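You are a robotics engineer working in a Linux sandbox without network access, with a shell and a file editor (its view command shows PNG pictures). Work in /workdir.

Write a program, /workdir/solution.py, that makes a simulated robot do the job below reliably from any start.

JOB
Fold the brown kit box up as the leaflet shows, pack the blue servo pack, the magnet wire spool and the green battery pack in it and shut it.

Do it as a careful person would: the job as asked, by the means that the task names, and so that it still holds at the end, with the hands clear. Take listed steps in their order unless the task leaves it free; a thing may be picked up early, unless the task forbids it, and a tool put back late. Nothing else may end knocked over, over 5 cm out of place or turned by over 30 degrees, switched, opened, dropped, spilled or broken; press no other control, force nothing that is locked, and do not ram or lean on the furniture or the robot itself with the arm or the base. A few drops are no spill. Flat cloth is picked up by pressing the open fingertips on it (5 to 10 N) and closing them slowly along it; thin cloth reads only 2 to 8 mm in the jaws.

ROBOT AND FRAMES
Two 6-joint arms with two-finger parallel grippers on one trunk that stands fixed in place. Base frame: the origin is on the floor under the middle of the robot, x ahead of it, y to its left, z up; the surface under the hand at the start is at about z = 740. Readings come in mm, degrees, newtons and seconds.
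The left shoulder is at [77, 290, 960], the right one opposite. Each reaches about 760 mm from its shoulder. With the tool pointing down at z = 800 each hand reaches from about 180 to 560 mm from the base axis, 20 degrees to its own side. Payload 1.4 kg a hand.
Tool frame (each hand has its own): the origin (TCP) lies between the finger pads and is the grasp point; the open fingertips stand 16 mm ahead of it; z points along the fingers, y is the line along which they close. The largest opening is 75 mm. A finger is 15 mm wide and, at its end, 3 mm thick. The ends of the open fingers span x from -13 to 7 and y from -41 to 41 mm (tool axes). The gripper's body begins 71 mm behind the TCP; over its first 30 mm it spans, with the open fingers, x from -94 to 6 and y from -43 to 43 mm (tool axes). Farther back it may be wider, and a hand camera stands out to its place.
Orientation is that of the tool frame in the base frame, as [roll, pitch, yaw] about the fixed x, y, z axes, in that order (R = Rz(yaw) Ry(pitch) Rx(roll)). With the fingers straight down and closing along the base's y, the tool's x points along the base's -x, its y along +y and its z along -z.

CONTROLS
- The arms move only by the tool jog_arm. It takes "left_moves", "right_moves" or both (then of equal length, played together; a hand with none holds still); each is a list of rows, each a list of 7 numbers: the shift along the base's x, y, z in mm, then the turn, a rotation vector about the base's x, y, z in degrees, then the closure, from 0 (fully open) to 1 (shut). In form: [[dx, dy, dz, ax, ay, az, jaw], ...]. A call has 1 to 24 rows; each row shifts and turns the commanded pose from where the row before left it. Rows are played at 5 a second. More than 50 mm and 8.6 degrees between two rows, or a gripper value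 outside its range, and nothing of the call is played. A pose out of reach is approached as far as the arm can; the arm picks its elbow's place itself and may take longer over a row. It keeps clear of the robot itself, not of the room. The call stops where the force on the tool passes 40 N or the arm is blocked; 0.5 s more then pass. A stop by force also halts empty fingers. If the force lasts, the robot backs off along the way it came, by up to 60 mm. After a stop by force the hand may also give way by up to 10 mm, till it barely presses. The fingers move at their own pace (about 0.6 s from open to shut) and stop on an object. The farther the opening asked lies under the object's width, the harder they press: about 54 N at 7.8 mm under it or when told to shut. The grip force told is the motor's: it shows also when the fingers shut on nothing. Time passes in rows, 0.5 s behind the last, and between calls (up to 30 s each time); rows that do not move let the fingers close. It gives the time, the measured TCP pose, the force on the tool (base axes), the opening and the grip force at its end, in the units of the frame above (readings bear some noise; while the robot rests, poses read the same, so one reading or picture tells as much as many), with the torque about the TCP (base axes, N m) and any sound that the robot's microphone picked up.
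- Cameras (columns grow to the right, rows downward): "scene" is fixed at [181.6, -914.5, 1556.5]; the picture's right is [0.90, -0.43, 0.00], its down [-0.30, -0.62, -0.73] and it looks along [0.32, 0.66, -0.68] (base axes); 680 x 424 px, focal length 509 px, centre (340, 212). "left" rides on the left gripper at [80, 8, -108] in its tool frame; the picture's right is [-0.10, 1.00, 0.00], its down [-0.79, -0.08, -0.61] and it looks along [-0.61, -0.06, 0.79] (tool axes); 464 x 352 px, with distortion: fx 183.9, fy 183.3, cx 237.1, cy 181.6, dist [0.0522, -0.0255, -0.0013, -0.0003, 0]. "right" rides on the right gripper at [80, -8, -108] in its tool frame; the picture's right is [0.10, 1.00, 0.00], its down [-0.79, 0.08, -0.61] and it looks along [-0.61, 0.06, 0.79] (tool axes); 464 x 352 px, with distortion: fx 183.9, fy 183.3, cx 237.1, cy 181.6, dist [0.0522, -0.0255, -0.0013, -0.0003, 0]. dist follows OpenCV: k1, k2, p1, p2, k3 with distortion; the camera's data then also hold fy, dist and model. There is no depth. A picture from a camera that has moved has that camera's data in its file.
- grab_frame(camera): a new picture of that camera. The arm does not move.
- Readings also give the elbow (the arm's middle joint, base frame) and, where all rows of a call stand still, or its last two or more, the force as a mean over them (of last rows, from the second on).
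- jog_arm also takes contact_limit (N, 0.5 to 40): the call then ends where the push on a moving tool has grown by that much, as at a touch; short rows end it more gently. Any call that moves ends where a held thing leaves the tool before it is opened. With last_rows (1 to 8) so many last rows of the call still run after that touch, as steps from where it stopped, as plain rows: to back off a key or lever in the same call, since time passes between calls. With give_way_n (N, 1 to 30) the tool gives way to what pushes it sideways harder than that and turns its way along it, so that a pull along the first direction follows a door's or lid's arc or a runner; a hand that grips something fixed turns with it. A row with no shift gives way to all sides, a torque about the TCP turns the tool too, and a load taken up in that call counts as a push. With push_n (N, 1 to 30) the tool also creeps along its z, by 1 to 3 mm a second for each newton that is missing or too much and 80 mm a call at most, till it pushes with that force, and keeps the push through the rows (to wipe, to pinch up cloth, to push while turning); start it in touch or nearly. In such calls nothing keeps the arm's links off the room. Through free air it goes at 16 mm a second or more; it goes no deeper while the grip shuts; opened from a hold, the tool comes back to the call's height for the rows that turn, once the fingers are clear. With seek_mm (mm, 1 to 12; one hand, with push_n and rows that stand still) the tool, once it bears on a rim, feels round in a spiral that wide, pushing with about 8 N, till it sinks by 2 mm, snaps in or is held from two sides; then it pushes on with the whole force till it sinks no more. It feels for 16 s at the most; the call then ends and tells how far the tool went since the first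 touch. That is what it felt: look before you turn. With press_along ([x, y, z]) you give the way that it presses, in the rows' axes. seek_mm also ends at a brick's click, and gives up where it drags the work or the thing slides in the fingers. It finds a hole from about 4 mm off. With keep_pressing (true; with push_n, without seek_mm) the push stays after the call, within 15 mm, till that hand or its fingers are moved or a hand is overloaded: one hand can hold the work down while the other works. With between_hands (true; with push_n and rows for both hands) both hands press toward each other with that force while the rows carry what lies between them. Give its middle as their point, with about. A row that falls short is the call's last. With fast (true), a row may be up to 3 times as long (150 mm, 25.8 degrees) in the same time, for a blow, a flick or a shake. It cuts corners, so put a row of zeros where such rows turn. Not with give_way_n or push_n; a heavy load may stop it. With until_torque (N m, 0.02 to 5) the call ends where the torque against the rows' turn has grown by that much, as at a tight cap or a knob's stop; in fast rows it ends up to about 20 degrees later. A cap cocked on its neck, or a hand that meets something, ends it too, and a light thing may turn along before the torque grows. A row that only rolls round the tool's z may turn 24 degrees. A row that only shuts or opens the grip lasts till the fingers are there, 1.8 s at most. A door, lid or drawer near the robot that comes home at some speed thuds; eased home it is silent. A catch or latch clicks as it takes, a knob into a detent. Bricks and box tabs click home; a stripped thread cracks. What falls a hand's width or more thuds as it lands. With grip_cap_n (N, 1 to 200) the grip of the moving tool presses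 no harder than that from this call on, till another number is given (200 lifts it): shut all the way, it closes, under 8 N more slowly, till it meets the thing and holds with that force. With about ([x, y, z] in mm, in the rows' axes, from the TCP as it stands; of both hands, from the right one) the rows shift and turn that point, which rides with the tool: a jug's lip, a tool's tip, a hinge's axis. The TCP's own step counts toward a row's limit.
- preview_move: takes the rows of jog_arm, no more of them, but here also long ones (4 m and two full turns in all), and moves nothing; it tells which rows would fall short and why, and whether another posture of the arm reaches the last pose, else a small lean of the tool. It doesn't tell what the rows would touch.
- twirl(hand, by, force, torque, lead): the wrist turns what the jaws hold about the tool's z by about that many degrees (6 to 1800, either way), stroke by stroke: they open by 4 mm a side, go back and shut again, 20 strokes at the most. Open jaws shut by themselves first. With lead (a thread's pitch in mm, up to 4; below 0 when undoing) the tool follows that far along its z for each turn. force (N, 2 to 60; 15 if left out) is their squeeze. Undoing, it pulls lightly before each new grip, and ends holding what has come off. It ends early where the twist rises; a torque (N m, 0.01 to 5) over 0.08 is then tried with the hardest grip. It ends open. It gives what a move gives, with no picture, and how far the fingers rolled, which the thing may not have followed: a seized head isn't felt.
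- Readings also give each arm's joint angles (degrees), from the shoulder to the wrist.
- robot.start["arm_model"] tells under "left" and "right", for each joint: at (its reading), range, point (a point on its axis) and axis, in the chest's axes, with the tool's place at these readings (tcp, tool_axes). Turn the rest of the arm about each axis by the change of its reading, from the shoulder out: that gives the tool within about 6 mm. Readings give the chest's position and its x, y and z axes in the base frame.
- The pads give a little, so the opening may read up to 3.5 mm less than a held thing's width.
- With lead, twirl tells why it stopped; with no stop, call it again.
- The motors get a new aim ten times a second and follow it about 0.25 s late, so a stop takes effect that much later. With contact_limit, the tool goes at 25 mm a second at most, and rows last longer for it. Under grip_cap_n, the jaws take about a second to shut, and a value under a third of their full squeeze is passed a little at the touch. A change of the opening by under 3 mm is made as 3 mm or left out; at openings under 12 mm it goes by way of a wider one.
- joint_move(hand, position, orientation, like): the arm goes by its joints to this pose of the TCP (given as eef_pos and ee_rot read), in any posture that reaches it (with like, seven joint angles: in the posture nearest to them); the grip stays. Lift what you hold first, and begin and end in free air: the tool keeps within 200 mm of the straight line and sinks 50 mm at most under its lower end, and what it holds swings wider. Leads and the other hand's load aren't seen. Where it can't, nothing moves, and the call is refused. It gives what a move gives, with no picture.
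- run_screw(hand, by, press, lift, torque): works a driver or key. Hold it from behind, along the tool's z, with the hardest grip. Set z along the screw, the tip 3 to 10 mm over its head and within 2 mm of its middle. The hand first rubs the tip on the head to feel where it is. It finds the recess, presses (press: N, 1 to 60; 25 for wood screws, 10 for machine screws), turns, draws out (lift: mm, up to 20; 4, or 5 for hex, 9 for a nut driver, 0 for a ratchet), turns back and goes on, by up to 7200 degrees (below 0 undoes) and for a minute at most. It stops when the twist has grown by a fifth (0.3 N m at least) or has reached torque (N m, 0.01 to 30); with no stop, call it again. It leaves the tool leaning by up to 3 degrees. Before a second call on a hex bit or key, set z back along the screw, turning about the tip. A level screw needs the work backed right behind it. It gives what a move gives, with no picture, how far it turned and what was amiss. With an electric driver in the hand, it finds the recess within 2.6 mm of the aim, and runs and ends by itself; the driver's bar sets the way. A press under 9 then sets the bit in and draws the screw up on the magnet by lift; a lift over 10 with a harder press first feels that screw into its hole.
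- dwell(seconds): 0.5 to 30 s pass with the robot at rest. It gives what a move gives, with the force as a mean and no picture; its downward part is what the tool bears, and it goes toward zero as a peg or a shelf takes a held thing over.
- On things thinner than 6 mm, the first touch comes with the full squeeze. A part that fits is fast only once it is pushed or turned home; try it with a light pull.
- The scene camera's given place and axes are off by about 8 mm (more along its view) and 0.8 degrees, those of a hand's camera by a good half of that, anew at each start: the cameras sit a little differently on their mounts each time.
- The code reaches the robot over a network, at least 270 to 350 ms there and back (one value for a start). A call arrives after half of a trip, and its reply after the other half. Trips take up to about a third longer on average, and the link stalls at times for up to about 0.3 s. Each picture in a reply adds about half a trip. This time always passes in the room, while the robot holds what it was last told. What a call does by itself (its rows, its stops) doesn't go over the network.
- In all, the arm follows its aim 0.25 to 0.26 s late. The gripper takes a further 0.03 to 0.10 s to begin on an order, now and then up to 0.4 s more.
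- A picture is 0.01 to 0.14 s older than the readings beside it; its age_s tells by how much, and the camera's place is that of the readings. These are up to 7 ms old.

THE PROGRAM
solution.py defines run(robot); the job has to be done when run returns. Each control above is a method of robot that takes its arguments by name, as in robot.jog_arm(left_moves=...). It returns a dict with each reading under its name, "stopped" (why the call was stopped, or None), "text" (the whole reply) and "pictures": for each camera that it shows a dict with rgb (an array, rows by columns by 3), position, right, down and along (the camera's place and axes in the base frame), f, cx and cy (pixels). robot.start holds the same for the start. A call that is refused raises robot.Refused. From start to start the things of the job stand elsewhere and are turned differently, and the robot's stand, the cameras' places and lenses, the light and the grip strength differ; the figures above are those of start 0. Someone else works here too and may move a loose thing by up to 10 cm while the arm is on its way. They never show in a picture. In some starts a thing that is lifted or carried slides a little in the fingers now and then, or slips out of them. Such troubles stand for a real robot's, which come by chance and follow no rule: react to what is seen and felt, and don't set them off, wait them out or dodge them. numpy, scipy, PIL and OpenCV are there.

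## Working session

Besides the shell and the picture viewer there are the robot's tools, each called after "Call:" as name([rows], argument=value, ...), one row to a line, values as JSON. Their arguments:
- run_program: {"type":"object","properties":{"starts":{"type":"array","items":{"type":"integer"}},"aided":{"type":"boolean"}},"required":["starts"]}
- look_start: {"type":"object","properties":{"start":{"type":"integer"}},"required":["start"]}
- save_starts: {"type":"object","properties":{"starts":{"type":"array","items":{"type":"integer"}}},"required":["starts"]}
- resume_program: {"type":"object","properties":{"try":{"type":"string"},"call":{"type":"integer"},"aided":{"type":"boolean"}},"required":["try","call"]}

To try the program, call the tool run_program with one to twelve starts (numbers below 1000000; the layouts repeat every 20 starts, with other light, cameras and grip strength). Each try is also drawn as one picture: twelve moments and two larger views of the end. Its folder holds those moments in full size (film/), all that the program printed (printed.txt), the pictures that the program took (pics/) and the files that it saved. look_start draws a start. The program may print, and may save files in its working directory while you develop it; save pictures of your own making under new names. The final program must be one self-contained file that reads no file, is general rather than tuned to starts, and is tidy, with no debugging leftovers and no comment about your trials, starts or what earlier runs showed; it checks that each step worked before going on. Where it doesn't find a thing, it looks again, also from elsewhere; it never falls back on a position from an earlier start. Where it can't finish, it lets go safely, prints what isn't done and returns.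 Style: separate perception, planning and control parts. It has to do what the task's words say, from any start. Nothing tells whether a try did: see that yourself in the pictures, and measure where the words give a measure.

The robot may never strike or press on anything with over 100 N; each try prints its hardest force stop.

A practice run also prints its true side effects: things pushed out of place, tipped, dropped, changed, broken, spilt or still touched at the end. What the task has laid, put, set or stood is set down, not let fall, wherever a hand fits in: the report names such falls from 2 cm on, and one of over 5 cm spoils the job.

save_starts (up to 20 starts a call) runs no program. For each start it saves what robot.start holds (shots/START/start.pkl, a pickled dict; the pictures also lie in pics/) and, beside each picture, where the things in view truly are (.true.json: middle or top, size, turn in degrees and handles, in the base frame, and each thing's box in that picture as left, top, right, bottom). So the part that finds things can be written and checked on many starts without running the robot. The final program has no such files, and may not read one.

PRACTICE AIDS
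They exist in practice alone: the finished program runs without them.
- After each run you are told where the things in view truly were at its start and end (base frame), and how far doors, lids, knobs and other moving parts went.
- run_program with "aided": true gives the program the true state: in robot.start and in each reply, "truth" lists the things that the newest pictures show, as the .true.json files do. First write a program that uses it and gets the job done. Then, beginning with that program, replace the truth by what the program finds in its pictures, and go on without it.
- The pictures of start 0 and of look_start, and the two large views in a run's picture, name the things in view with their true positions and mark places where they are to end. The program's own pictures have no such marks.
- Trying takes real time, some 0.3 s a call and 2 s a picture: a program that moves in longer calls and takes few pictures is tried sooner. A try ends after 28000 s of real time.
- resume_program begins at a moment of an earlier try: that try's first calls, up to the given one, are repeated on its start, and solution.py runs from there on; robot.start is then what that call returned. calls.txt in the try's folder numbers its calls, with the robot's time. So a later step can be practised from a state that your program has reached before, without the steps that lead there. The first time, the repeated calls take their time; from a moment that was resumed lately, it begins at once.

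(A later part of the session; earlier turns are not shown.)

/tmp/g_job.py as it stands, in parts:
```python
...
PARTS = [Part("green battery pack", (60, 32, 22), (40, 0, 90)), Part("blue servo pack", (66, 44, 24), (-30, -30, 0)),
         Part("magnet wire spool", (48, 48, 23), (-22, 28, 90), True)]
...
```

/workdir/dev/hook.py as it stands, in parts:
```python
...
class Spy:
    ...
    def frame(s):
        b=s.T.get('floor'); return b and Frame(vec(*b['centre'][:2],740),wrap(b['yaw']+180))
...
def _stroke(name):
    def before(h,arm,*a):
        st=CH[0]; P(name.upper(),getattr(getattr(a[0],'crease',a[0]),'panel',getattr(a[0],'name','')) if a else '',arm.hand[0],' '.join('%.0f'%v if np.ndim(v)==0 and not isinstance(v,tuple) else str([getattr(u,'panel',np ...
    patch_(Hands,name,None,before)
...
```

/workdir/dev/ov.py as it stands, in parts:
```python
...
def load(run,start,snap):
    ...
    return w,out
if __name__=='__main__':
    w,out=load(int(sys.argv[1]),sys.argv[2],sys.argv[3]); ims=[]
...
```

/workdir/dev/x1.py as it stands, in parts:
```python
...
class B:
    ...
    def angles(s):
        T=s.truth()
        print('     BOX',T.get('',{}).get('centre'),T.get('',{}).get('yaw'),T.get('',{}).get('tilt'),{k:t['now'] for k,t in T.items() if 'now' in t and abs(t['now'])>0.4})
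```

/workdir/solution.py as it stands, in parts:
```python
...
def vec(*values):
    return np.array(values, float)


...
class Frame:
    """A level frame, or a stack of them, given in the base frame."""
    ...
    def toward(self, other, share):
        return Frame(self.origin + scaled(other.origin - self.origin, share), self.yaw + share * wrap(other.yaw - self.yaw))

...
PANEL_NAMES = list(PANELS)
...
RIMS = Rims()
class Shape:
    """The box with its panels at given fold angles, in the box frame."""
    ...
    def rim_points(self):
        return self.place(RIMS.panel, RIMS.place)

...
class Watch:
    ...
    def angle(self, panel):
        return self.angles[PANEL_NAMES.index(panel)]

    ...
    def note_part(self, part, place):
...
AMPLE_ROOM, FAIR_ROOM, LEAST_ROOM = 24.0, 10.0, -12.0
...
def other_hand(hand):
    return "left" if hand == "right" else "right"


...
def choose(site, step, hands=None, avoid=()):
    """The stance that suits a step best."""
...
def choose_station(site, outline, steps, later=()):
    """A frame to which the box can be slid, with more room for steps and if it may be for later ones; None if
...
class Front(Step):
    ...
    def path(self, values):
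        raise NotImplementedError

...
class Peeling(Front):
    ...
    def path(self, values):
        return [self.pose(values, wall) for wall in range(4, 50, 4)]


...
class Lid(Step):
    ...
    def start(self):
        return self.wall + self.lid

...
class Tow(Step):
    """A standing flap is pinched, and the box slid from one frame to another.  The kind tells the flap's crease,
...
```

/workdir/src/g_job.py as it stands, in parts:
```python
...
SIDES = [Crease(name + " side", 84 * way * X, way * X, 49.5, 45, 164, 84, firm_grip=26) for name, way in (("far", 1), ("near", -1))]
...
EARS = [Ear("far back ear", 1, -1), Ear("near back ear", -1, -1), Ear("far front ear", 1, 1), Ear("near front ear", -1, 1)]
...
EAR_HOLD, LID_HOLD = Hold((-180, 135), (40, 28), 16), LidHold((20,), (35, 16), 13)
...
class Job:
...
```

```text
truly, at the start (base frame, mm): brown kit box middle [336.0, 55.0, 741.0], turned -176.0 degrees; blue servo pack middle [580.0, 123.0, 752.0], turned 176.0 degrees; brown kit box inside top [336.0, 53.0, 743.0], turned -176.0 degrees; magnet wire spool middle [584.0, 33.0, 751.0], turned 9.0 degrees; green battery pack middle [589.0, -62.0, 751.0], turned -92.0 degrees; brown kit box inner wall middle [326.0, 209.0, 741.0], turned to 0.0 degrees (shut 90.0, open 0.0); brown kit box wall top middle [328.0, 182.0, 741.0], turned to -0.0 degrees (shut 90.0, open 0.0); brown kit box lid middle [348.0, -138.0, 741.0], turned to 0.0 degrees (shut 90.0, open 0.0); brown kit box front wall middle [329.0, 154.0, 741.0], turned to -0.0 degrees (shut 90.0, open 0.0); brown kit box back wall middle [342.0, -44.0, 741.0], turned to -0.0 degrees (shut 90.0, open 0.0); brown kit box right lid wing middle [250.0, -147.0, 741.0], turned to 0.0 degrees (shut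 90.0, open 0.0); brown kit box right back ear middle [234.0, -51.0, 741.0], turned to 0.0 degrees (shut 90.0, open 0.0); brown kit box left front ear middle [438.0, 162.0, 741.0], turned to -0.0 degrees (shut 90.0, open 0.0); brown kit box lid flap middle [353.0, -227.0, 741.0], turned to 0.0 degrees (shut 90.0, open 0.0); brown kit box right front ear middle [221.0, 148.0, 741.0], turned to -0.0 degrees (shut 90.0, open 0.0); brown kit box left lid wing middle [446.0, -135.0, 741.0], turned to 0.0 degrees (shut 90.0, open 0.0)
truly, at the end (base frame, mm): brown kit box middle [340.0, -111.0, 741.0], turned 175.0 degrees; blue servo pack middle [305.0, -134.0, 755.0], turned 171.0 degrees; brown kit box inside top [339.0, -113.0, 743.0], turned 175.0 degrees; magnet wire spool middle [376.0, -111.0, 754.0], turned 25.0 degrees; green battery pack middle [306.0, -80.0, 754.0], turned -5.0 degrees; red t-shirt middle [345.0, 402.0, 775.0], its own corners (two of the hem, then the upper outer ends) [[300.0, 396.0, 743.0], [340.0, 389.0, 741.0], [391.0, 329.0, 741.0], [325.0, 503.0, 741.0]], the middle of its top edge [399.0, 416.0, 747.0], 20% lying open; folded blue t-shirt middle [396.0, -350.0, 771.0], turned -88.0 degrees; folded blue t-shirt middle [399.0, -346.0, 750.0], turned -91.0 degrees; brown kit box back wall middle [333.0, -186.0, 766.0], turned to 87.6 degrees (shut 90.0, open 0.0); brown kit box right back ear middle [277.0, -177.0, 766.0], turned to 89.8 degrees (shut 90.0, open 0.0); brown kit box left back ear middle [390.0, -187.0, 766.0], turned to 89.9 degrees (shut 90.0, open 0.0); brown kit box lid middle [339.0, -118.0, 788.0], turned to 94.3 degrees (shut 90.0, open 0.0); brown kit box right lid wing middle [261.0, -109.0, 769.0], turned to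 94.7 degrees (shut 90.0, open 0.0); brown kit box right side middle [256.0, -104.0, 766.0], turned to 89.5 degrees (shut 90.0, open 0.0); blue tray middle [329.0, -570.0, 757.0], turned -90.0 degrees; brown kit box left lid wing middle [416.0, -122.0, 770.0], turned to 96.6 degrees (shut 90.0, open 0.0)
truly, parts that move: brown kit box inner wall turns from 90 (shut) to 0 (open) degrees: 0 at the start, -0.1 to 130.7 on the way, 97 at the end; brown kit box wall top turns from 90 (shut) to 0 (open) degrees: -0 at the start, -0.4 to 87.3 on the way, 82.1 at the end; brown kit box lid turns from 90 (shut) to 0 (open) degrees: 0 at the start, -0.1 to 94.3 on the way, 94.3 at the end; brown kit box front wall turns from 90 (shut) to 0 (open) degrees: -0 at the start, -1.9 to 90.6 on the way, 89.5 at the end; brown kit box back wall turns from 90 (shut) to 0 (open) degrees: -0 at the start, -0.6 to 90.5 on the way, 87.6 at the end; brown kit box right lid wing turns from 90 (shut) to 0 (open) degrees: 0 at the start, 0 to 170.7 on the way, 94.7 at the end; brown kit box right back ear turns from 90 (shut) to 0 (open) degrees: 0 at the start, -29.5 to 156.9 on the way, 89.8 at the end; brown kit box left front ear turns from 90 (shut) to 0 (open) degrees: -0 at the start, -23.8 to 154.8 on the way, 89.6 at the end

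start 158: the program ran to its end; ended at 1062 s after 445 calls; force stops 0; side effects: none; picture: runs/098_start158/film.png
truly, at the start (base frame, mm): brown kit box middle [295.0, -95.0, 741.0], turned -161.0 degrees; blue servo pack middle [525.0, -1.0, 752.0], turned -90.0 degrees; brown kit box inside top [296.0, -97.0, 743.0], turned -161.0 degrees; magnet wire spool middle [513.0, -101.0, 751.0], turned 90.0 degrees; green battery pack middle [550.0, -216.0, 751.0], turned 132.0 degrees; brown kit box left front ear middle [365.0, 35.0, 741.0], turned to -0.0 degrees (shut 90.0, open 0.0); brown kit box inner wall middle [245.0, 51.0, 741.0], turned to 0.0 degrees (shut 90.0, open 0.0); brown kit box wall top middle [254.0, 25.0, 741.0], turned to -0.0 degrees (shut 90.0, open 0.0); brown kit box front wall middle [263.0, -2.0, 741.0], turned to -0.0 degrees (shut 90.0, open 0.0); red t-shirt middle [295.0, 251.0, 775.0], its own corners (two of the hem, then the upper outer ends) [[250.0, 246.0, 743.0], [290.0, 239.0, 741.0], [341.0, 179.0, 741.0], [275.0, 353.0, 741.0]], the middle of its top edge [349.0, 266.0, 747.0], 20% lying open; brown kit box lid middle [358.0, -278.0, 741.0], turned to 0.0 degrees (shut 90.0, open 0.0); brown kit box back wall middle [328.0, -189.0, 741.0], turned to -0.0 degrees (shut 90.0, open 0.0); brown kit box left side middle [398.0, -60.0, 741.0], turned to -0.0 degrees (shut 90.0, open 0.0); brown kit box right lid wing middle [267.0, -313.0, 741.0], turned to 0.0 degrees (shut 90.0, open 0.0); brown kit box right back ear middle [225.0, -224.0, 741.0], turned to 0.0 degrees (shut 90.0, open 0.0); brown kit box lid flap middle [388.0, -363.0, 741.0], turned to 0.0 degrees (shut 90.0, open 0.0)
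truly, at the end (base frame, mm): brown kit box middle [303.0, -11.0, 741.0], turned -166.0 degrees; blue servo pack middle [279.0, -46.0, 755.0], turned 17.0 degrees; brown kit box inside top [303.0, -13.0, 743.0], turned -166.0 degrees; magnet wire spool middle [333.0, 1.0, 754.0], turned 118.0 degrees; green battery pack middle [264.0, 8.0, 754.0], turned 11.0 degrees; red t-shirt middle [296.0, 251.0, 775.0], its own corners (two of the hem, then the upper outer ends) [[250.0, 246.0, 743.0], [290.0, 239.0, 741.0], [344.0, 180.0, 741.0], [275.0, 353.0, 741.0]], the middle of its top edge [349.0, 266.0, 747.0], 20% lying open; folded blue t-shirt middle [346.0, -500.0, 771.0], turned -89.0 degrees; folded blue t-shirt middle [349.0, -496.0, 750.0], turned -91.0 degrees; brown kit box right back ear middle [265.0, -94.0, 766.0], turned to 89.4 degrees (shut 90.0, open 0.0); brown kit box back wall middle [321.0, -85.0, 766.0], turned to 87.6 degrees (shut 90.0, open 0.0); green t-shirt middle [553.0, 265.0, 775.0], its own corners (two of the hem, then the upper outer ends) [[598.0, 270.0, 743.0], [558.0, 277.0, 741.0], [507.0, 337.0, 741.0], [573.0, 163.0, 741.0]], the middle of its top edge [499.0, 250.0, 747.0], 20% lying open; brown kit box left back ear middle [375.0, -67.0, 766.0], turned to 89.4 degrees (shut 90.0, open 0.0); brown kit box wall top middle [286.0, 58.0, 791.0], turned to 78.3 degrees (shut 90.0, open 0.0); brown kit box front wall middle [285.0, 62.0, 766.0], turned to 89.5 degrees (shut 90.0, open 0.0); brown kit box inner wall middle [287.0, 55.0, 768.0], turned to 100.7 degrees (shut 90.0, open 0.0); brown kit box lid flap middle [288.0, 50.0, 765.0], turned to 85.3 degrees (shut 90.0, open 0.0)
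truly, parts that move: brown kit box left front ear turns from 90 (shut) to 0 (open) degrees: -0 at the start, -28.3 to 150.3 on the way, 89.6 at the end; brown kit box inner wall turns from 90 (shut) to 0 (open) degrees: 0 at the start, 0 to 137.7 on the way, 100.7 at the end; brown kit box wall top turns from 90 (shut) to 0 (open) degrees: -0 at the start, -0.4 to 83.9 on the way, 78.3 at the end; brown kit box front wall turns from 90 (shut) to 0 (open) degrees: -0 at the start, -0.2 to 90.7 on the way, 89.5 at the end; brown kit box lid turns from 90 (shut) to 0 (open) degrees: 0 at the start, -0.1 to 94.5 on the way, 94.5 at the end; brown kit box back wall turns from 90 (shut) to 0 (open) degrees: -0 at the start, -1.5 to 90.5 on the way, 87.6 at the end; brown kit box left side turns from 90 (shut) to 0 (open) degrees: -0 at the start, -0 to 149 on the way, 89.6 at the end; brown kit box right lid wing turns from 90 (shut) to 0 (open) degrees: 0 at the start, 0 to 171.5 on the way, 96.2 at the end
```

```bash
cd /workdir; for s in 143 151; do echo == $s; cat runs/098_start$s/printed.txt; wc -l runs/098_start$s/calls.txt; grep -n -i "stop" runs/098_start$s/calls.txt | cut -c1-220 | tail -8; tail -22 runs/098_start$s/calls.txt | cut -c1-170; done; grep -n "no room for the hand\|finds no way" -B14 -A3 solution.py | cut -c1-170
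```

```text
== 143
Not done: folding in the ears, rolling the front wall over, folding the lid's flap and wings, raising the back wall, packing the blue servo pack, packing the magnet wire spool, packing the green battery pack, shutting the lid.  Cause: there is no room for the hand.
206 runs/098_start143/calls.txt
185 467.6 s jog_arm
186 470.8 s jog_arm
187 471.1 s grab_frame
188 480.0 s jog_arm
189 483.1 s jog_arm
190 483.4 s grab_frame
191 486.0 s jog_arm
192 487.4 s jog_arm
193 490.5 s jog_arm
194 493.0 s jog_arm
195 493.4 s grab_frame
196 500.2 s jog_arm
197 500.6 s grab_frame
198 503.6 s jog_arm
199 506.8 s jog_arm
200 509.2 s jog_arm
201 509.6 s grab_frame
202 516.5 s jog_arm
203 516.8 s grab_frame
204 519.9 s jog_arm
205 523.2 s jog_arm
206 526.4 s jog_arm
== 151
Not done: folding in the ears, rolling the front wall over, folding the lid's flap and wings, raising the back wall, packing the blue servo pack, packing the magnet wire spool, packing the green battery pack, shutting the lid.  Cause: the right hand finds no way to its place.
181 runs/098_start151/calls.txt
160 398.9 s grab_frame
161 401.2 s jog_arm
162 404.0 s jog_arm
163 407.0 s jog_arm
164 411.5 s jog_arm
165 411.8 s grab_frame
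166 418.4 s jog_arm
167 419.9 s jog_arm
168 420.2 s grab_frame
169 422.6 s jog_arm
170 425.2 s jog_arm
171 428.4 s jog_arm
172 432.9 s jog_arm
173 433.3 s grab_frame
174 439.9 s jog_arm
175 441.6 s jog_arm
176 442.0 s grab_frame
177 444.5 s jog_arm
178 447.2 s jog_arm
179 450.4 s jog_arm
180 452.4 s jog_arm
181 454.1 s jog_arm
1972-        position = position + 5 * Z
1973-        orientation = Rotation.from_matrix(axes).as_euler("xyz", degrees=True)
1974-        self.call(self.robot.joint_move, hand=arm.hand, position=position.tolist(), orientation=orientation.tolist())
1975-        arm.take_up((position, axes))
1976-
1977-    def travel(self, arm, pose, slabs):
1978-        """Carry a hand through free air to a pose in its frame, over the slabs and around the other arm."""
1979-        if arm.unsure:
1980-            self.pin_command(arm)
1981-        goal, reach = arm.chain.solve(*pose.tool(arm.frame))
1982-        site = Site({arm.hand: arm.chain}, arm.frame, slabs)
1983-        outline = np.vstack([finger_outline(pose.gap), arm.load])
1984-        route = plan_route(site, arm.hand, arm.q, goal, self[other_hand(arm.hand)].balls, outline)
1985-        if reach < LEAST_ROOM - 10 or route is None:
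1986:            raise Stopped("the %s hand finds no way to its place" % arm.hand)
1987-        arm.point, arm.gap = pose.point, pose.gap
1988-        arm.glide(route)
1989-        self.play(settle=True)
--
2436-                self.go_to_lookout(arm, *lookout)
2437-                self.glance(arm)
2438-                if self.watch.see_parts(hand, [part]):
2439-                    return
2440-        raise Failed("the %s was not found" % part.name)
2441-
2442-    def approach(self, step, hover=None, panels=(), hands=None, avoid=(), box=False):
2443-        """Plan a step and bring a hand above it; plan anew if the box turns out to lie elsewhere."""
2444-        for holder in self.holding:
2445-            hands, avoid = [other_hand(holder.hand)], holder.outlines
2446-        for _ in range(4):
2447-            planned = self.watch.frame
2448-            stance = choose(self.site(box), step, hands, avoid)
2449-            if stance.room < LEAST_ROOM:
2450:                raise Stopped("there is no room for the hand")
2451-            arm, pose = self.take(stance.hand), hover(stance.values) if hover else step.poses(*stance.values)[0]
2452-            self.travel(arm, pose)
2453-            if not self.glance(arm, panels):
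```

View /workdir/runs/098_start143/film.png

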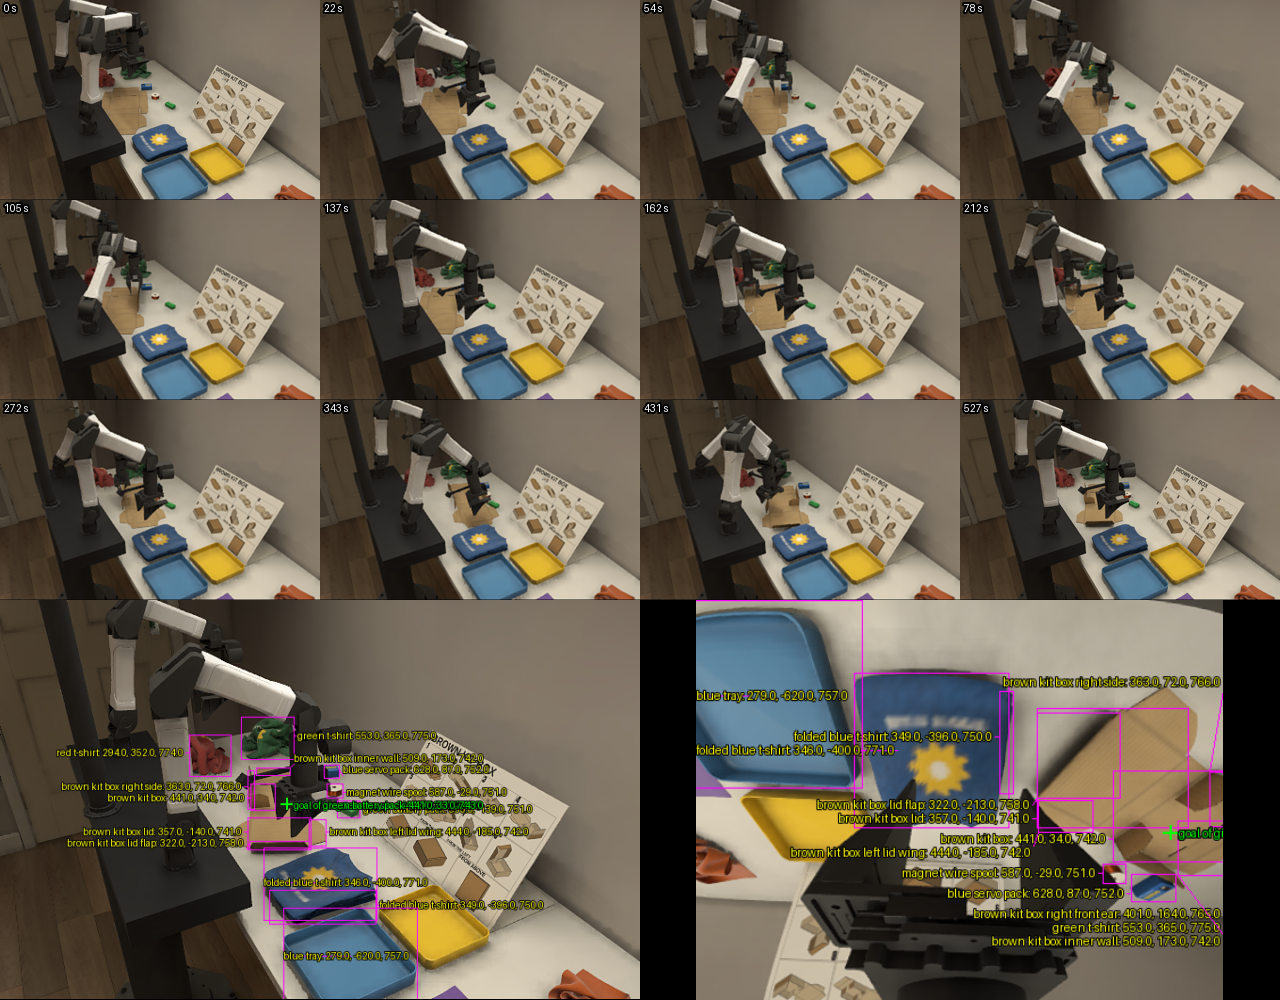

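View /workdir/runs/098_start151/film.png

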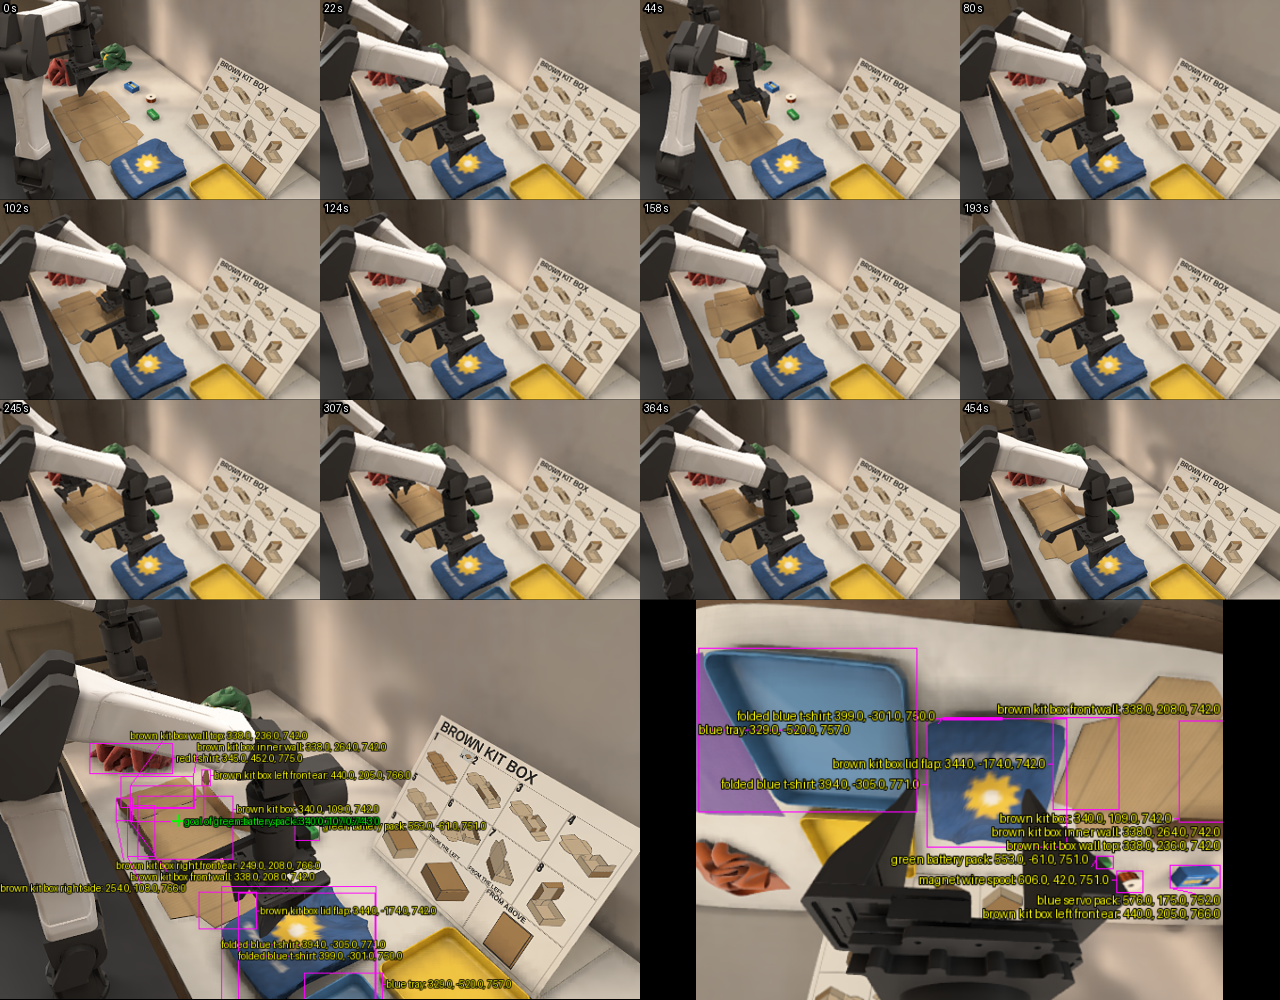

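```bash
cd /workdir && sed -n '1,291p' src/g_job.py | cut -c1-190; grep -n "def persist" -B3 -A60 src/g_job.py | cut -d- -f2- | cut -c1-190
```

```text
# =====================================================================================================
# The job
# =====================================================================================================

SIDES = [Crease(name + " side", 84 * way * X, way * X, 49.5, 45, 164, 84, firm_grip=26) for name, way in (("far", 1), ("near", -1))]
WINGS = [Crease(name + " wing", vec(79.5 * way, -208, 0), way * X, 41.5, 18, 176, 84, steep=48) for name, way in (("far", 1), ("near", -1))]
FLAP = Crease("flap", vec(0, -262.7, 0), -Y, 40, 35, 94, 37, steep=90)
FRONT = Crease("front wall", vec(0, 71.2, 0), Y, 50, 25, 90, 85)
EARS = [Ear("far back ear", 1, -1), Ear("near back ear", -1, -1), Ear("far front ear", 1, 1), Ear("near front ear", -1, 1)]
FRONT_FOLDS = "front wall", "wall top", "inner wall"
ROLLING = Peeling(0, 0), Raising(15, 3), Hooking(46, 5), Tucking(22, 64)
LID_FOLDS = "back wall", "lid", "flap"
LIFTING, PUSHING, SHUTTING = Lifting(0, 0, 40), Pushing(12, 2, 58), Shutting(36, 4, 58)
EAR_HOLD, LID_HOLD = Hold((-180, 135), (40, 28), 16), LidHold((20,), (35, 16), 13)
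FRONT_HOLD, TUCK_HOLD = Hold((-30,), (25, 12), 20), Hold((-180,), (40, 28), 16)

# How the folds may come out, as angle and doubt.
ROLLED = {"front wall": (90, 0), "wall top": (86, 0), "inner wall": (93, 0), "far side": (89.5, 0), "near side": (89.5, 0),
          "far front ear": (90, 0), "near front ear": (90, 0)}
CURLED = {"front wall": (24, 14), "wall top": (5, 8), "inner wall": (58, 16)}
UNROLLED = {"front wall": (45, 18), "wall top": (35, 16), "inner wall": (60, 16), "far side": (85, 4), "near side": (85, 4),
            "far front ear": (88, 8), "near front ear": (88, 8)}
SHUT = {"back wall": (90, 1), "lid": (87, 5), "flap": (90, 0), "far wing": (90, 0), "near wing": (90, 0)}
LOWERED = {"back wall": (89, 2), "lid": (63, 8), "flap": (63, 8), "far wing": (93, 2), "near wing": (93, 2)}
DRAWN = {"back wall": (87, 3), "lid": (77, 6), "flap": (82, 10)}
TUCKED, STANDING = {"back wall": (87, 2), "lid": (86, 4), "flap": (93, 4)}, {"back wall": (88, 2), "lid": (78, 4), "flap": (76, 12)}
SPRUNG = {"back wall": (50, 12), "lid": (45, 12), "flap": (55, 18)}

SURVEY = [((400, 190, 140), -60, (-8, 8)), ((470, 90, 125), 10, (-22, 10)), ((350, 110, 130), -115, (5, -12))]
SEARCH = [((330, 170, 225), -15, (0, 0)), ((430, 90, 225), 0, (-15, 5)), ((350, 130, 225), -100, (0, 0)), ((330, 260, 215), 45, (0, 0))]


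class Job:
    def __init__(self, robot):
        self.watch = Watch(robot)
        self.rig = Rig(robot, self.watch.chains)
        self.hands = Hands(self.rig)
        self.resting, self.holding = set(), set()
        self.carried, self.brought = None, set()

    # ----- getting about -----

    def site(self, box=False, without=None):
        return Site(self.watch.chains, self.watch.frame, self.watch.slabs(box, without))

    def travel(self, arm, pose):
        self.resting.discard(arm)
        self.rig.travel(arm, pose, self.watch.slabs(without=self.carried and self.carried[0].part))

    def rest(self, *arms):
        for arm in arms:
            if arm in self.holding:
                self.holding.remove(arm)
                self.hands.withdraw(arm)
            if arm not in self.resting:
                position, axes = REST[arm.hand]
                self.travel(arm, Pose(position - TABLE_Z * Z, axes, ZERO, FULL_GAP).moved(BASE, arm.frame))
                self.resting.add(arm)

    def take(self, hand):
        """An arm to work with; the other one makes way unless it is holding the box."""
        arm, other = self.rig[hand], self.rig[other_hand(hand)]
        if other not in self.holding:
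            self.rest(other)
        arm.frame = self.watch.frame
        return arm

    # ----- looking -----

    def go_to_lookout(self, arm, place, yaw, tilt):
        """The place is given for the left hand."""
        side, arm.frame = vec(1, 1 if arm.hand == "left" else -1, 1), BASE
        self.travel(arm, Pose(place * side, tool_axes(side[1] * yaw, vec(*tilt, 0) * side), ZERO, FULL_GAP))

    def survey(self):
        watch, start = self.watch, self.rig.robot.start["pictures"]
        for attempt in range(3):
            self.rest(*self.rig.arms.values())
            scene, pictures = [Picture(start["scene"]), watch.grab("scene")], {}
            for hand in HANDS:
                arm = self.take(hand)
                pictures[hand] = [Picture(start[hand])] * (attempt == 0) + [watch.grab(hand)]
                for place, yaw, tilt in SURVEY:
                    self.go_to_lookout(arm, place + attempt * vec(-25, -20, 25), yaw, tilt)
                    pictures[hand].append(watch.grab(hand))
            found = watch.survey(scene, pictures)
            for arm in self.rig.arms.values():
                arm.take_up(arm.command)
            if found:
                return
        raise Failed("the blank was not found")

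    def glance(self, arm, panels=()):
        frame = self.watch.see_box(arm.hand)
        arm.frame = frame or arm.frame
        return frame is not None and self.watch.sure_of(panels)

    def inspect(self, arm, panels=()):
        """Look at the box and these folds from the places that promise to tell the most."""
        watch, numbers = self.watch, panel_numbers(*panels)
        spot = Shape(watch.angles).rim_points()[np.isin(RIMS.panel, numbers or [0])].mean(0)
        arm.frame, frame = watch.frame, watch.frame

        def doubt(pose):
            seen = watch.foresee(arm.hand, *pose.tool(frame))
            way = np.abs(arm.chain.joints(*pose.tool(frame)) - arm.q).max()
            return seen.doubts[numbers].sum() + seen.doubt_at(spot) + way / 60

        poses = viewpoints(self.site(box=True), arm.hand, spot, self.rig[other_hand(arm.hand)].balls)
        found = False
        for pose in sorted(poses, key=doubt)[:4]:
            self.travel(arm, pose.moved(frame, arm.frame))
            found |= self.glance(arm)
            if found and watch.sure_of(panels):
                break
        if not found:
            self.search_box(arm)

    def search_box(self, arm):
        """Look all over the table for the box, which may be folded otherwise than was thought."""
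        for doubt in (12, 24):
            self.watch.doubt_folds(doubt)
            for lookout in SEARCH:
                self.go_to_lookout(arm, *lookout)
                if self.glance(arm):
                    return
        raise Failed("the box was lost from view")

    def look(self, arm, panels=()):
        if not self.glance(arm, panels):
            self.inspect(arm, panels)

    def search(self, part):
        """Look all over the table for a part."""
        for hand in HANDS:
            arm = self.take(hand)
            for lookout in SEARCH:
                self.go_to_lookout(arm, *lookout)
                self.glance(arm)
                if self.watch.see_parts(hand, [part]):
                    return
        raise Failed("the %s was not found" % part.name)

    def approach(self, step, hover=None, panels=(), hands=None, avoid=(), box=False):
        """Plan a step and bring a hand above it; plan anew if the box turns out to lie elsewhere."""
        for holder in self.holding:
            hands, avoid = [other_hand(holder.hand)], holder.outlines
        for _ in range(4):
            planned = self.watch.frame
            stance = choose(self.site(box), step, hands, avoid)
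            if stance.room < LEAST_ROOM:
                raise Stopped("there is no room for the hand")
            arm, pose = self.take(stance.hand), hover(stance.values) if hover else step.poses(*stance.values)[0]
            self.travel(arm, pose)
            if not self.glance(arm, panels):
                self.inspect(arm, panels)
                self.travel(arm, pose)
                self.glance(arm)
            if planned.apart(self.watch.frame) < 25:
                return arm, stance.values
        raise Failed("the box doesn't stay in its place")

    # ----- placing and holding the box -----

    def make_room(self, steps, later=()):
        """Slide the box by one of its standing walls to where these steps can be done."""
        watch = self.watch
        walls = [c for c in (*SIDES, FRONT) if watch.angle(c.panel) > 30] or [FLAP] * int(watch.angle(FLAP.panel) > 30)
        for _ in range(4 if walls else 0):
            goal = choose_station(self.site(), Shape(watch.angles).rim_points()[RIMS.crease == 0][::3], steps, later)
            if goal is None:
                return
            self.rest(*self.holding)
            kinds = tuple((c, watch.angle(c.panel), facing) for c in walls for facing in (0, 180))
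            for share in (1, 0.5, 0.25):
                tow = Tow(kinds, watch.frame, watch.frame.toward(goal, share))
                if choose(self.site(), tow).room > 0:
                    break
            arm, values = self.approach(tow)
            if tow.start.apart(watch.frame) < 25:
                watch.disturb(values[0][0].panel, 6)
                watch.drift, watch.frame = 10, self.hands.tow(arm, tow, values)
                self.look(arm)

    def steady(self, hold, step, later=()):
        """See to it that one hand presses the box down, clear of where the other one has to work."""
        for holder in self.holding:
            free = choose(self.site(), step, [other_hand(holder.hand)], holder.outlines)
            if holder.force.any() and free.hand in step.hands and free.room > min(choose(self.site(), step).room - 4, FAIR_ROOM):
                return
        self.rest(*self.holding)
        plans = []
        for hand in step.hands:
            first, *others = [choose(self.site(), due, [hand]) for due in (step, *later) if hand in due.hands]
            others = [stance for stance in others if stance.room > FAIR_ROOM]
            balls = np.vstack([stance.balls for stance in (first, *others)])
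            room = min(first.room, choose(self.site(box=True), hold, [other_hand(hand)], balls).room)
            plans.append((min(room, 16) + 4 * len(others), other_hand(hand), balls))
        _, hand, balls = max(plans, key=lambda plan: plan[0])
        arm, values = self.approach(hold, hands=[hand], avoid=balls, box=True)
        self.holding.add(arm)
        self.hands.press_down(arm, hold.poses(*values)[1])

    # ----- folding -----

    def crease(self, c, later=()):
        """Pinch a flap up stroke by stroke; after a stroke in vain, another stance is preferred."""
        watch, arm, step = self.watch, None, c
        for _ in range(18):
            if watch.angle(c.panel) >= c.enough:
                return
            self.rest(*self.holding)
            self.make_room([step], later)
            keep = arm and choose(self.site(), step, [arm.hand]).room > FAIR_ROOM
            arm, values = self.approach(step, hands=[arm.hand] if keep else None)
            start = max(watch.angle(c.panel), 0)
            pinch = Pinch(c, start)
            watch.expect({c.panel: (max(pinch.rest - 10, start), 22)})
            for ear in EARS:
                if ear.wall == c.panel and pinch.bending:
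                    watch.expect({ear.panel: (min(watch.angle(ear.panel), -14), 15)})
            if c in WINGS:
                watch.disturb(FLAP.panel, 5)
            self.hands.pinch_up(arm, pinch, values)
            self.look(arm, [c.panel])
            if watch.angle(c.panel) < min(start + 3, c.enough - 10):
                step, arm = replace(step, misses=(*step.misses, (arm.hand, values[0]))), None
        if watch.angle(c.panel) < c.enough - 6:
            raise Failed("the %s is not folded" % c.panel)

    def fold_sides(self):
        """The handier side comes first, as the blank can then be slid by it.  If both are out of reach, the
        lid's flap is raised to serve for that."""
        rooms = {c.panel: choose(self.site(), c).room for c in (*SIDES, FLAP)}
        first, second = sorted(SIDES, key=lambda c: -rooms[c.panel])
        if rooms[first.panel] < min(rooms[FLAP.panel], 6):
            self.crease(FLAP)
        self.crease(first, [second])
        self.crease(second, EARS)

    def fold_ear(self, ear, later):
        watch, missed = self.watch, False
        for _ in range(6):
            if watch.angle(ear.panel) >= EAR_ENOUGH:
                return
            self.make_room([ear], later)
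            self.steady(EAR_HOLD, ear, later[:1])
            start = watch.angle(ear.panel)
            arm, values = self.approach(ear, lambda values: ear.astride(*values, start).raised(HOVER), [ear.panel, ear.wall])
            start, wall = watch.angle(ear.panel), watch.angle(ear.wall)
            if start < 0 and (missed or values[1] - start > 60):
                watch.expect({ear.panel: (0, 18), ear.wall: (wall, 5)})
                self.hands.straighten_ear(arm, ear, values, wall, start)
                missed = False
            else:
                watch.expect({ear.panel: (start - 8, 14), ear.wall: (wall - 4, 9)}, {ear.panel: (60, 18), ear.wall: (wall, 5)})
                missed = not self.hands.fold_ear(arm, ear, values, wall, start)
                if not missed:
                    watch.expect({ear.panel: (85, 6), ear.wall: (wall, 4)})
            self.look(arm, [ear.panel])
        if watch.angle(ear.panel) < EAR_ENOUGH - 10:
            raise Failed("the %s is not folded" % ear.panel)

    def fold_ears(self):
        for number, ear in enumerate(EARS):
            self.fold_ear(ear, EARS[number + 1:])

    def front_stroke(self, misses=()):
        wall, top, inner = map(self.watch.angle, FRONT_FOLDS)
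        return front_stroke(max(wall, 0), top + inner, misses)

    def work_front(self, arm, stroke, values):
        watch, hands = self.watch, self.hands
        unchanged = {name: (watch.angle(name), 5) for name in FRONT_FOLDS}
        if isinstance(stroke, Peeling):
            watch.expect({**unchanged, "front wall": (12, 9)})
            hands.peel_front(arm, stroke, values)
        elif isinstance(stroke, Raising):
            watch.expect({**unchanged, "front wall": (42, 14)})
            hands.raise_front(arm, stroke, values)
        elif isinstance(stroke, Hooking):
            watch.expect(unchanged, CURLED)
            if hands.hook_front(arm, stroke, values):
                watch.expect(CURLED)
        else:
            watch.expect(UNROLLED)
            if hands.tuck_front(arm, stroke, values):
                watch.expect(ROLLED)

            self.hands.let_go(arm)
        return busy

481:    def persist(self, step, *arguments):
        """Do a step and leave off holding the box; after a stop, let go, look at the box afresh and go on from how it is."""
        for attempt in range(4):
            try:
                if attempt:
                    busy = self.let_go()
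                    if busy and self.watch.clutter:
                        self.watch.drift = 20
                        self.inspect(busy[0], self.watch.loose_panels())
                step(*arguments)
                return self.rest(*self.holding)
            except Stopped as stop:
                trouble = stop
        raise Failed(trouble)

    def steps(self):
        return [("finding the things", self.survey), ("raising the sides", self.fold_sides), ("folding in the ears", self.fold_ears),
                ("rolling the front wall over", self.roll_over), ("folding the lid's flap and wings", self.fold_lid),
                ("raising the back wall", self.raise_back_wall), *[("packing the " + part.name, self.pack, part) for part in PARTS],
                ("shutting the lid", self.shut)]


def run(robot):
    job = Job(robot)
    steps = job.steps()
    try:
        while steps:
            job.persist(*steps[0][1:])
            steps.pop(0)
    except Failed as trouble:
        print("Not done: %s.  Cause: %s." % (", ".join(step[0] for step in steps), trouble))
    try:
        if steps:
            job.let_go()
        job.rest(*job.rig.arms.values())
    except Stopped as stop:
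        print("The hands are not back at rest: %s." % stop)
```

```bash
cd /workdir; grep -n "def frame" -A6 dev/*.py | head -12; ls shots | head -30 | tr '\n' ' '; grep -n "class Stopped" -A4 solution.py; sed -n '/    def let_go(self):/,/return busy/p' src/g_job.py
cat > /tmp/off.py <<'EOF'
import sys,pickle,time; sys.path.insert(0,'/workdir')
import solution as S
from solution import *
class R: pass
def make(n,x,y,yaw,angles,parts):
    r=R(); r.start=pickle.load(open('/workdir/shots/%d/start.pkl'%n,'rb')); job=Job(r); w=job.watch
    w.frame=Frame(vec(x,y,740),yaw+180); w.places={}; w.packed={}
    for k,name in enumerate(PANEL_NAMES):
        if name in angles: w.angles[k],w.doubts[k]=angles[name],3
    for p,(px,py,pa) in zip(PARTS,parts): w.note_part(p,Frame(vec(px,py,740),pa))
    return job
def report(job,ears):
    site=job.site()
    for i,ear in ears:
        for hand in ear.hands:
            first,*others=[choose(site,due,[hand]) for due in (ear,*EARS[i+1:i+2])]
            others=[s for s in others if s.room>FAIR_ROOM]; balls=np.vstack([s.balls for s in (first,*others)])
            h=choose(job.site(box=True),EAR_HOLD,[other_hand(hand)],balls)
            print(ear.panel,'worker',hand,'room %.0f'%first.room,first.values,'others',len(others),'holder room %.0f'%h.room,h.values,flush=True)
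if __name__=='__main__':
    print(LEAST_ROOM,FAIR_ROOM)
    if sys.argv[1]=='151':
        job=make(11,340,109,-179,{'far side':89,'near side':86,'far back ear':84,'near back ear':84,'far front ear':-36,'near front ear':-8},[(576,175,99),(606,42,34),(553,-61,89)])
        report(job,list(enumerate(EARS))[2:])
    else:
        job=make(3,441,34,154,{'far side':84,'near side':84,'flap':54,'near front ear':-12},[(628,87,160),(587,-29,-68),(569,-139,-75)])
        report(job,list(enumerate(EARS))[:1]); w=job.watch
        goal=choose_station(job.site(),Shape(w.angles).rim_points()[RIMS.crease==0][::3],[EARS[0]],EARS[1:]); print('goal',goal and (goal.origin if hasattr(goal,'origin') else goal))
        if goal:
            kinds=tuple((c,w.angle(c.panel),f) for c in SIDES for f in (0,180))
            for share in (1,.5,.25):
                s=choose(job.site(),Tow(kinds,w.frame,w.frame.toward(goal,share))); print(share,s.hand,s.room)
EOF
(timeout 60 python /tmp/off.py 151 > /tmp/a 2>&1 & timeout 60 python /tmp/off.py 143 > /tmp/b 2>&1; wait); cat /tmp/a /tmp/b
```

```text
dev/cfit4.py:5:def frames(h,p,R):
dev/cfit4.py-6-    q=solve_joints(h,p,R)[0]; pl,ax=link_frames(h,q)
dev/cfit4.py-7-    return np.array([p,pl[4],pl[4],pl[3],pl[2]]),np.array(ax[:0:-1])
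dev/cfit4.py-8-for path in glob.glob('/workdir/runs/02[59]*/prev.pkl'):
dev/cfit4.py-9-  for x in pickle.load(open(path,'rb')):
dev/cfit4.py-10-    new='025' not in path
dev/cfit4.py-11-    m=re.findall(r"\(row (\d+): ([^;]*); short by ([\d.]+) mm",x['text'])
--
dev/cm.py:8:def frames(h,q):
dev/cm.py-9-    k=K[h]; q=np.radians(q); Z=rz(k.s*q[0]); a=Z@ry(q[1]); b=Z@ry(q[1]+q[2]); c=Z@ry(q[1]+q[2]+q[3])
dev/cm.py-10-    J4=k.o+Z@[20,0,0]+a@[0,0,264]+b@[-60,0,245]; W=J4+c@[0,0,74]; d=c@rx(k.s*(q[4]-np.pi/2)); R=d@rz(k.s*q[5])
dev/cm.py-11-    return np.array([W+R@TOOL,W,W,J4]),np.array([R,d,c,b])
0 1 10 11 12 13 14 15 16 17 18 19 2 3 4 5 6 7 8 9 1776:class Stopped(Exception):
1777-    """The robot ended a move early or could not follow it."""
1778-
1779-
1780-class Arm:
    def let_go(self):
        """Put back what is carried, and take the hands off the work.  Gives the arms that were at it."""
        busy = sorted(set(self.rig.arms.values()) - self.resting, key=lambda arm: (arm in self.holding, arm.hand))
        self.holding.clear()
        for arm in busy:
            if len(arm.load):
                carry, arm.frame, taking = self.carried
                if arm.width > min(carry.part.size) - 6:
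                    self.travel(arm, taking.raised(HOVER))
                    self.hands.set_down(arm, taking)
                arm.load, self.carried = NOTHING, None
                self.watch.note_part(carry.part, None)
                self.watch.see_parts(arm.hand, [carry.part])
            self.hands.let_go(arm)
        return busy
-12.0 10.0
far front ear worker left room 24 (-90, array(0.)) others 1 holder room 24 (-180, array(-1.00346638), array(-0.47011453), array(1.61570252), array(-2.2281024), array(1.07113428))
near front ear worker left room 24 (90, array(15.18790639)) others 0 holder room 24 (-180, array(-1.21309094), array(0.58221011), array(-12.38805086), array(0.17772058), array(0.48013892))
-12.0 10.0
far back ear worker right room -6 (90, array(0.)) others 1 holder room 24 (135, array(2.02176243), array(9.69762), array(17.80373909), array(-7.65996532), array(11.73338687))
goal [ 3.77746140e+02 -4.00560675e-01  7.40000000e+02]
1 left 24.0
0.5 left 24.0
0.25 left 24.0
```

```bash
cd /workdir && ls runs/098_start151/pics | tail -30 | tr '\n' ' '; echo; ls runs/098_start143/pics | wc -l; cat dev/sheet.py; python - <<'EOF'
import glob,cv2,numpy as np,json
for s,n in ((151,20),(143,30)):
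    fs=sorted(glob.glob('runs/098_start%d/pics/*.png'%s))[-n:]
    ims=[]
    for f in fs:
        im=cv2.resize(cv2.imread(f),(348,264)); cv2.putText(im,f.split('/')[-1][:-4],(4,16),0,0.55,(0,255,255),2); ims.append(im)
    while len(ims)%5: ims.append(ims[0]*0)
    cv2.imwrite('sheet_%d.png'%s,np.vstack([np.hstack(ims[i:i+5]) for i in range(0,len(ims),5)]))
EOF
sed -n '/^def plan_route/,/^def [a-z_]*(/p' solution.py; sed -n '/^def choose_station/,/^def [a-z_]*(/p' solution.py
```

```text
153_left.json 153_left.png 160_left.json 160_left.png 162_left.json 162_left.png 169_left.json 169_left.png 171_left.json 171_left.png 178_left.json 178_left.png 180_left.json 180_left.png 185_left.json 185_left.png 187_left.json 187_left.png 193_right.json 193_right.png 196_left.json 196_left.png 202_right.json 202_right.png 205_left.json 205_left.png 211_right.json 211_right.png 214_left.json 214_left.png 
122
import sys,glob,os
from PIL import Image,ImageDraw
run,start,a,b=sys.argv[1],sys.argv[2],int(sys.argv[3]),int(sys.argv[4]); cols=int(sys.argv[5]) if len(sys.argv)>5 else 4
fs=[f for f in sorted(glob.glob(f'/workdir/runs/{run}_start{start}/pics/*.png')) if a<=int(os.path.basename(f).split('_')[0])<=b]
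W,H=464,352; rows=(len(fs)+cols-1)//cols; S=Image.new('RGB',(W*cols,H*rows))
for i,f in enumerate(fs):
    im=Image.open(f).convert('RGB').resize((W,H)); ImageDraw.Draw(im).text((4,4),os.path.basename(f),fill=(255,255,0)); S.paste(im,(i%cols*W,i//cols*H))
S.save(f'/workdir/sheet_{start}.png'); print(len(fs))
def plan_route(site, hand, start, goal, other, outline):
    """Postures that lead from start to goal, over the slabs and around the other arm's balls; None if there are
    none.  outline holds the points of the fingers and of what they carry."""
    chain, lifts = site.chains[hand], np.arange(0, 170, 12.0)
    rest = chain.joints(*REST[hand])
    routes = []
    for via in ([], [(start + goal + 2 * rest) / 4], [np.r_[(goal + rest)[:3] / 2, goal[3:]]], [rest]):
        corners = [start, *via, goal]
        position, axes = chain.tcp(np.vstack([np.linspace(a, b, 14, endpoint=False) for a, b in zip(corners, corners[1:])] + [goal]))
        way = np.r_[0, np.cumsum(norm(np.diff(position, axis=0)))]
        q, reach = chain.solve(position + scaled(Z, lifts)[:, None], axes)
        balls = chain.balls(q)
        clearance = arm_clearance(site.slabs, position + scaled(Z, lifts)[:, None], axes, outline, balls)
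        wanted = 4 + 14 * ramp(np.minimum(way, way[-1] - way), 10, 70)
        rooms = np.min([reach + 18, room_between(balls, other), room_to_shelf(balls) + 4, 12 + 2 * (clearance - wanted)], 0)
        needed = lifts[np.minimum(rooms, 12).argmax(0)]
        lift = (needed - 0.8 * np.maximum(np.abs(way - way[:, None]) - 15, 0)).max(1)
        room = rooms[np.searchsorted(lifts, lift - 1), np.arange(len(way))][2:-2].min()
        routes.append((min(room, 12) - way[-1] / 300, room, np.vstack([chain.joints(position + scaled(Z, lift), axes), goal])))
        if room >= 12:
            break
    _, room, route = max(routes, key=lambda option: option[0])
    return route if room > LEAST_ROOM else None


def viewpoints(site, hand, spot, other, stands=((0, 105), (80, 125), (60, 205))):
def choose_station(site, outline, steps, later=()):
    """A frame to which the box can be slid, with more room for steps and if it may be for later ones; None if
    it is best left where it is."""
    here = np.r_[site.frame.origin[:2], site.frame.yaw][None]

    def free(stations, count):
        path = site.frame.toward(station_frame(stations), vec(0, 0.25, 0.5, 0.75, 1)[:, None, None])
        rooms = np.array([room_to_slabs([slab], path.to_base(outline)) for slab in site.slabs])
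        return stations[((rooms.min(1) > np.minimum(rooms[:, 0], 2) - 3) & (rooms[:, -1] > 2)).all(0)][:count]

    def merit(stations):
        way = site.frame.apart(station_frame(stations))[:, 0]
        return rate_stations(site, steps, stations) + 0.3 * np.maximum(rate_stations(site, later, stations), -10) - way / 80

    if rate_stations(site, steps, here)[0] >= FAIR_ROOM:
        return None
    random = np.random.default_rng(0)
    stations = np.vstack([here, free(random.uniform((280, -130, -25), (440, 160, 35), (4000, 3)), 70)])
    best = stations[np.argsort(-merit(stations))[:5]]
    stations = np.vstack([here, best, free(best[random.integers(len(best), size=300)] + random.normal(size=(300, 3)) * (10, 14, 4), 45)])
    merits = merit(stations)
    x, y, yaw = stations[merits.argmax()]
    return Frame(vec(x, y, TABLE_Z), yaw) if merits.max() > merits[0] + 3 else None


def plan_route(site, hand, start, goal, other, outline):
```

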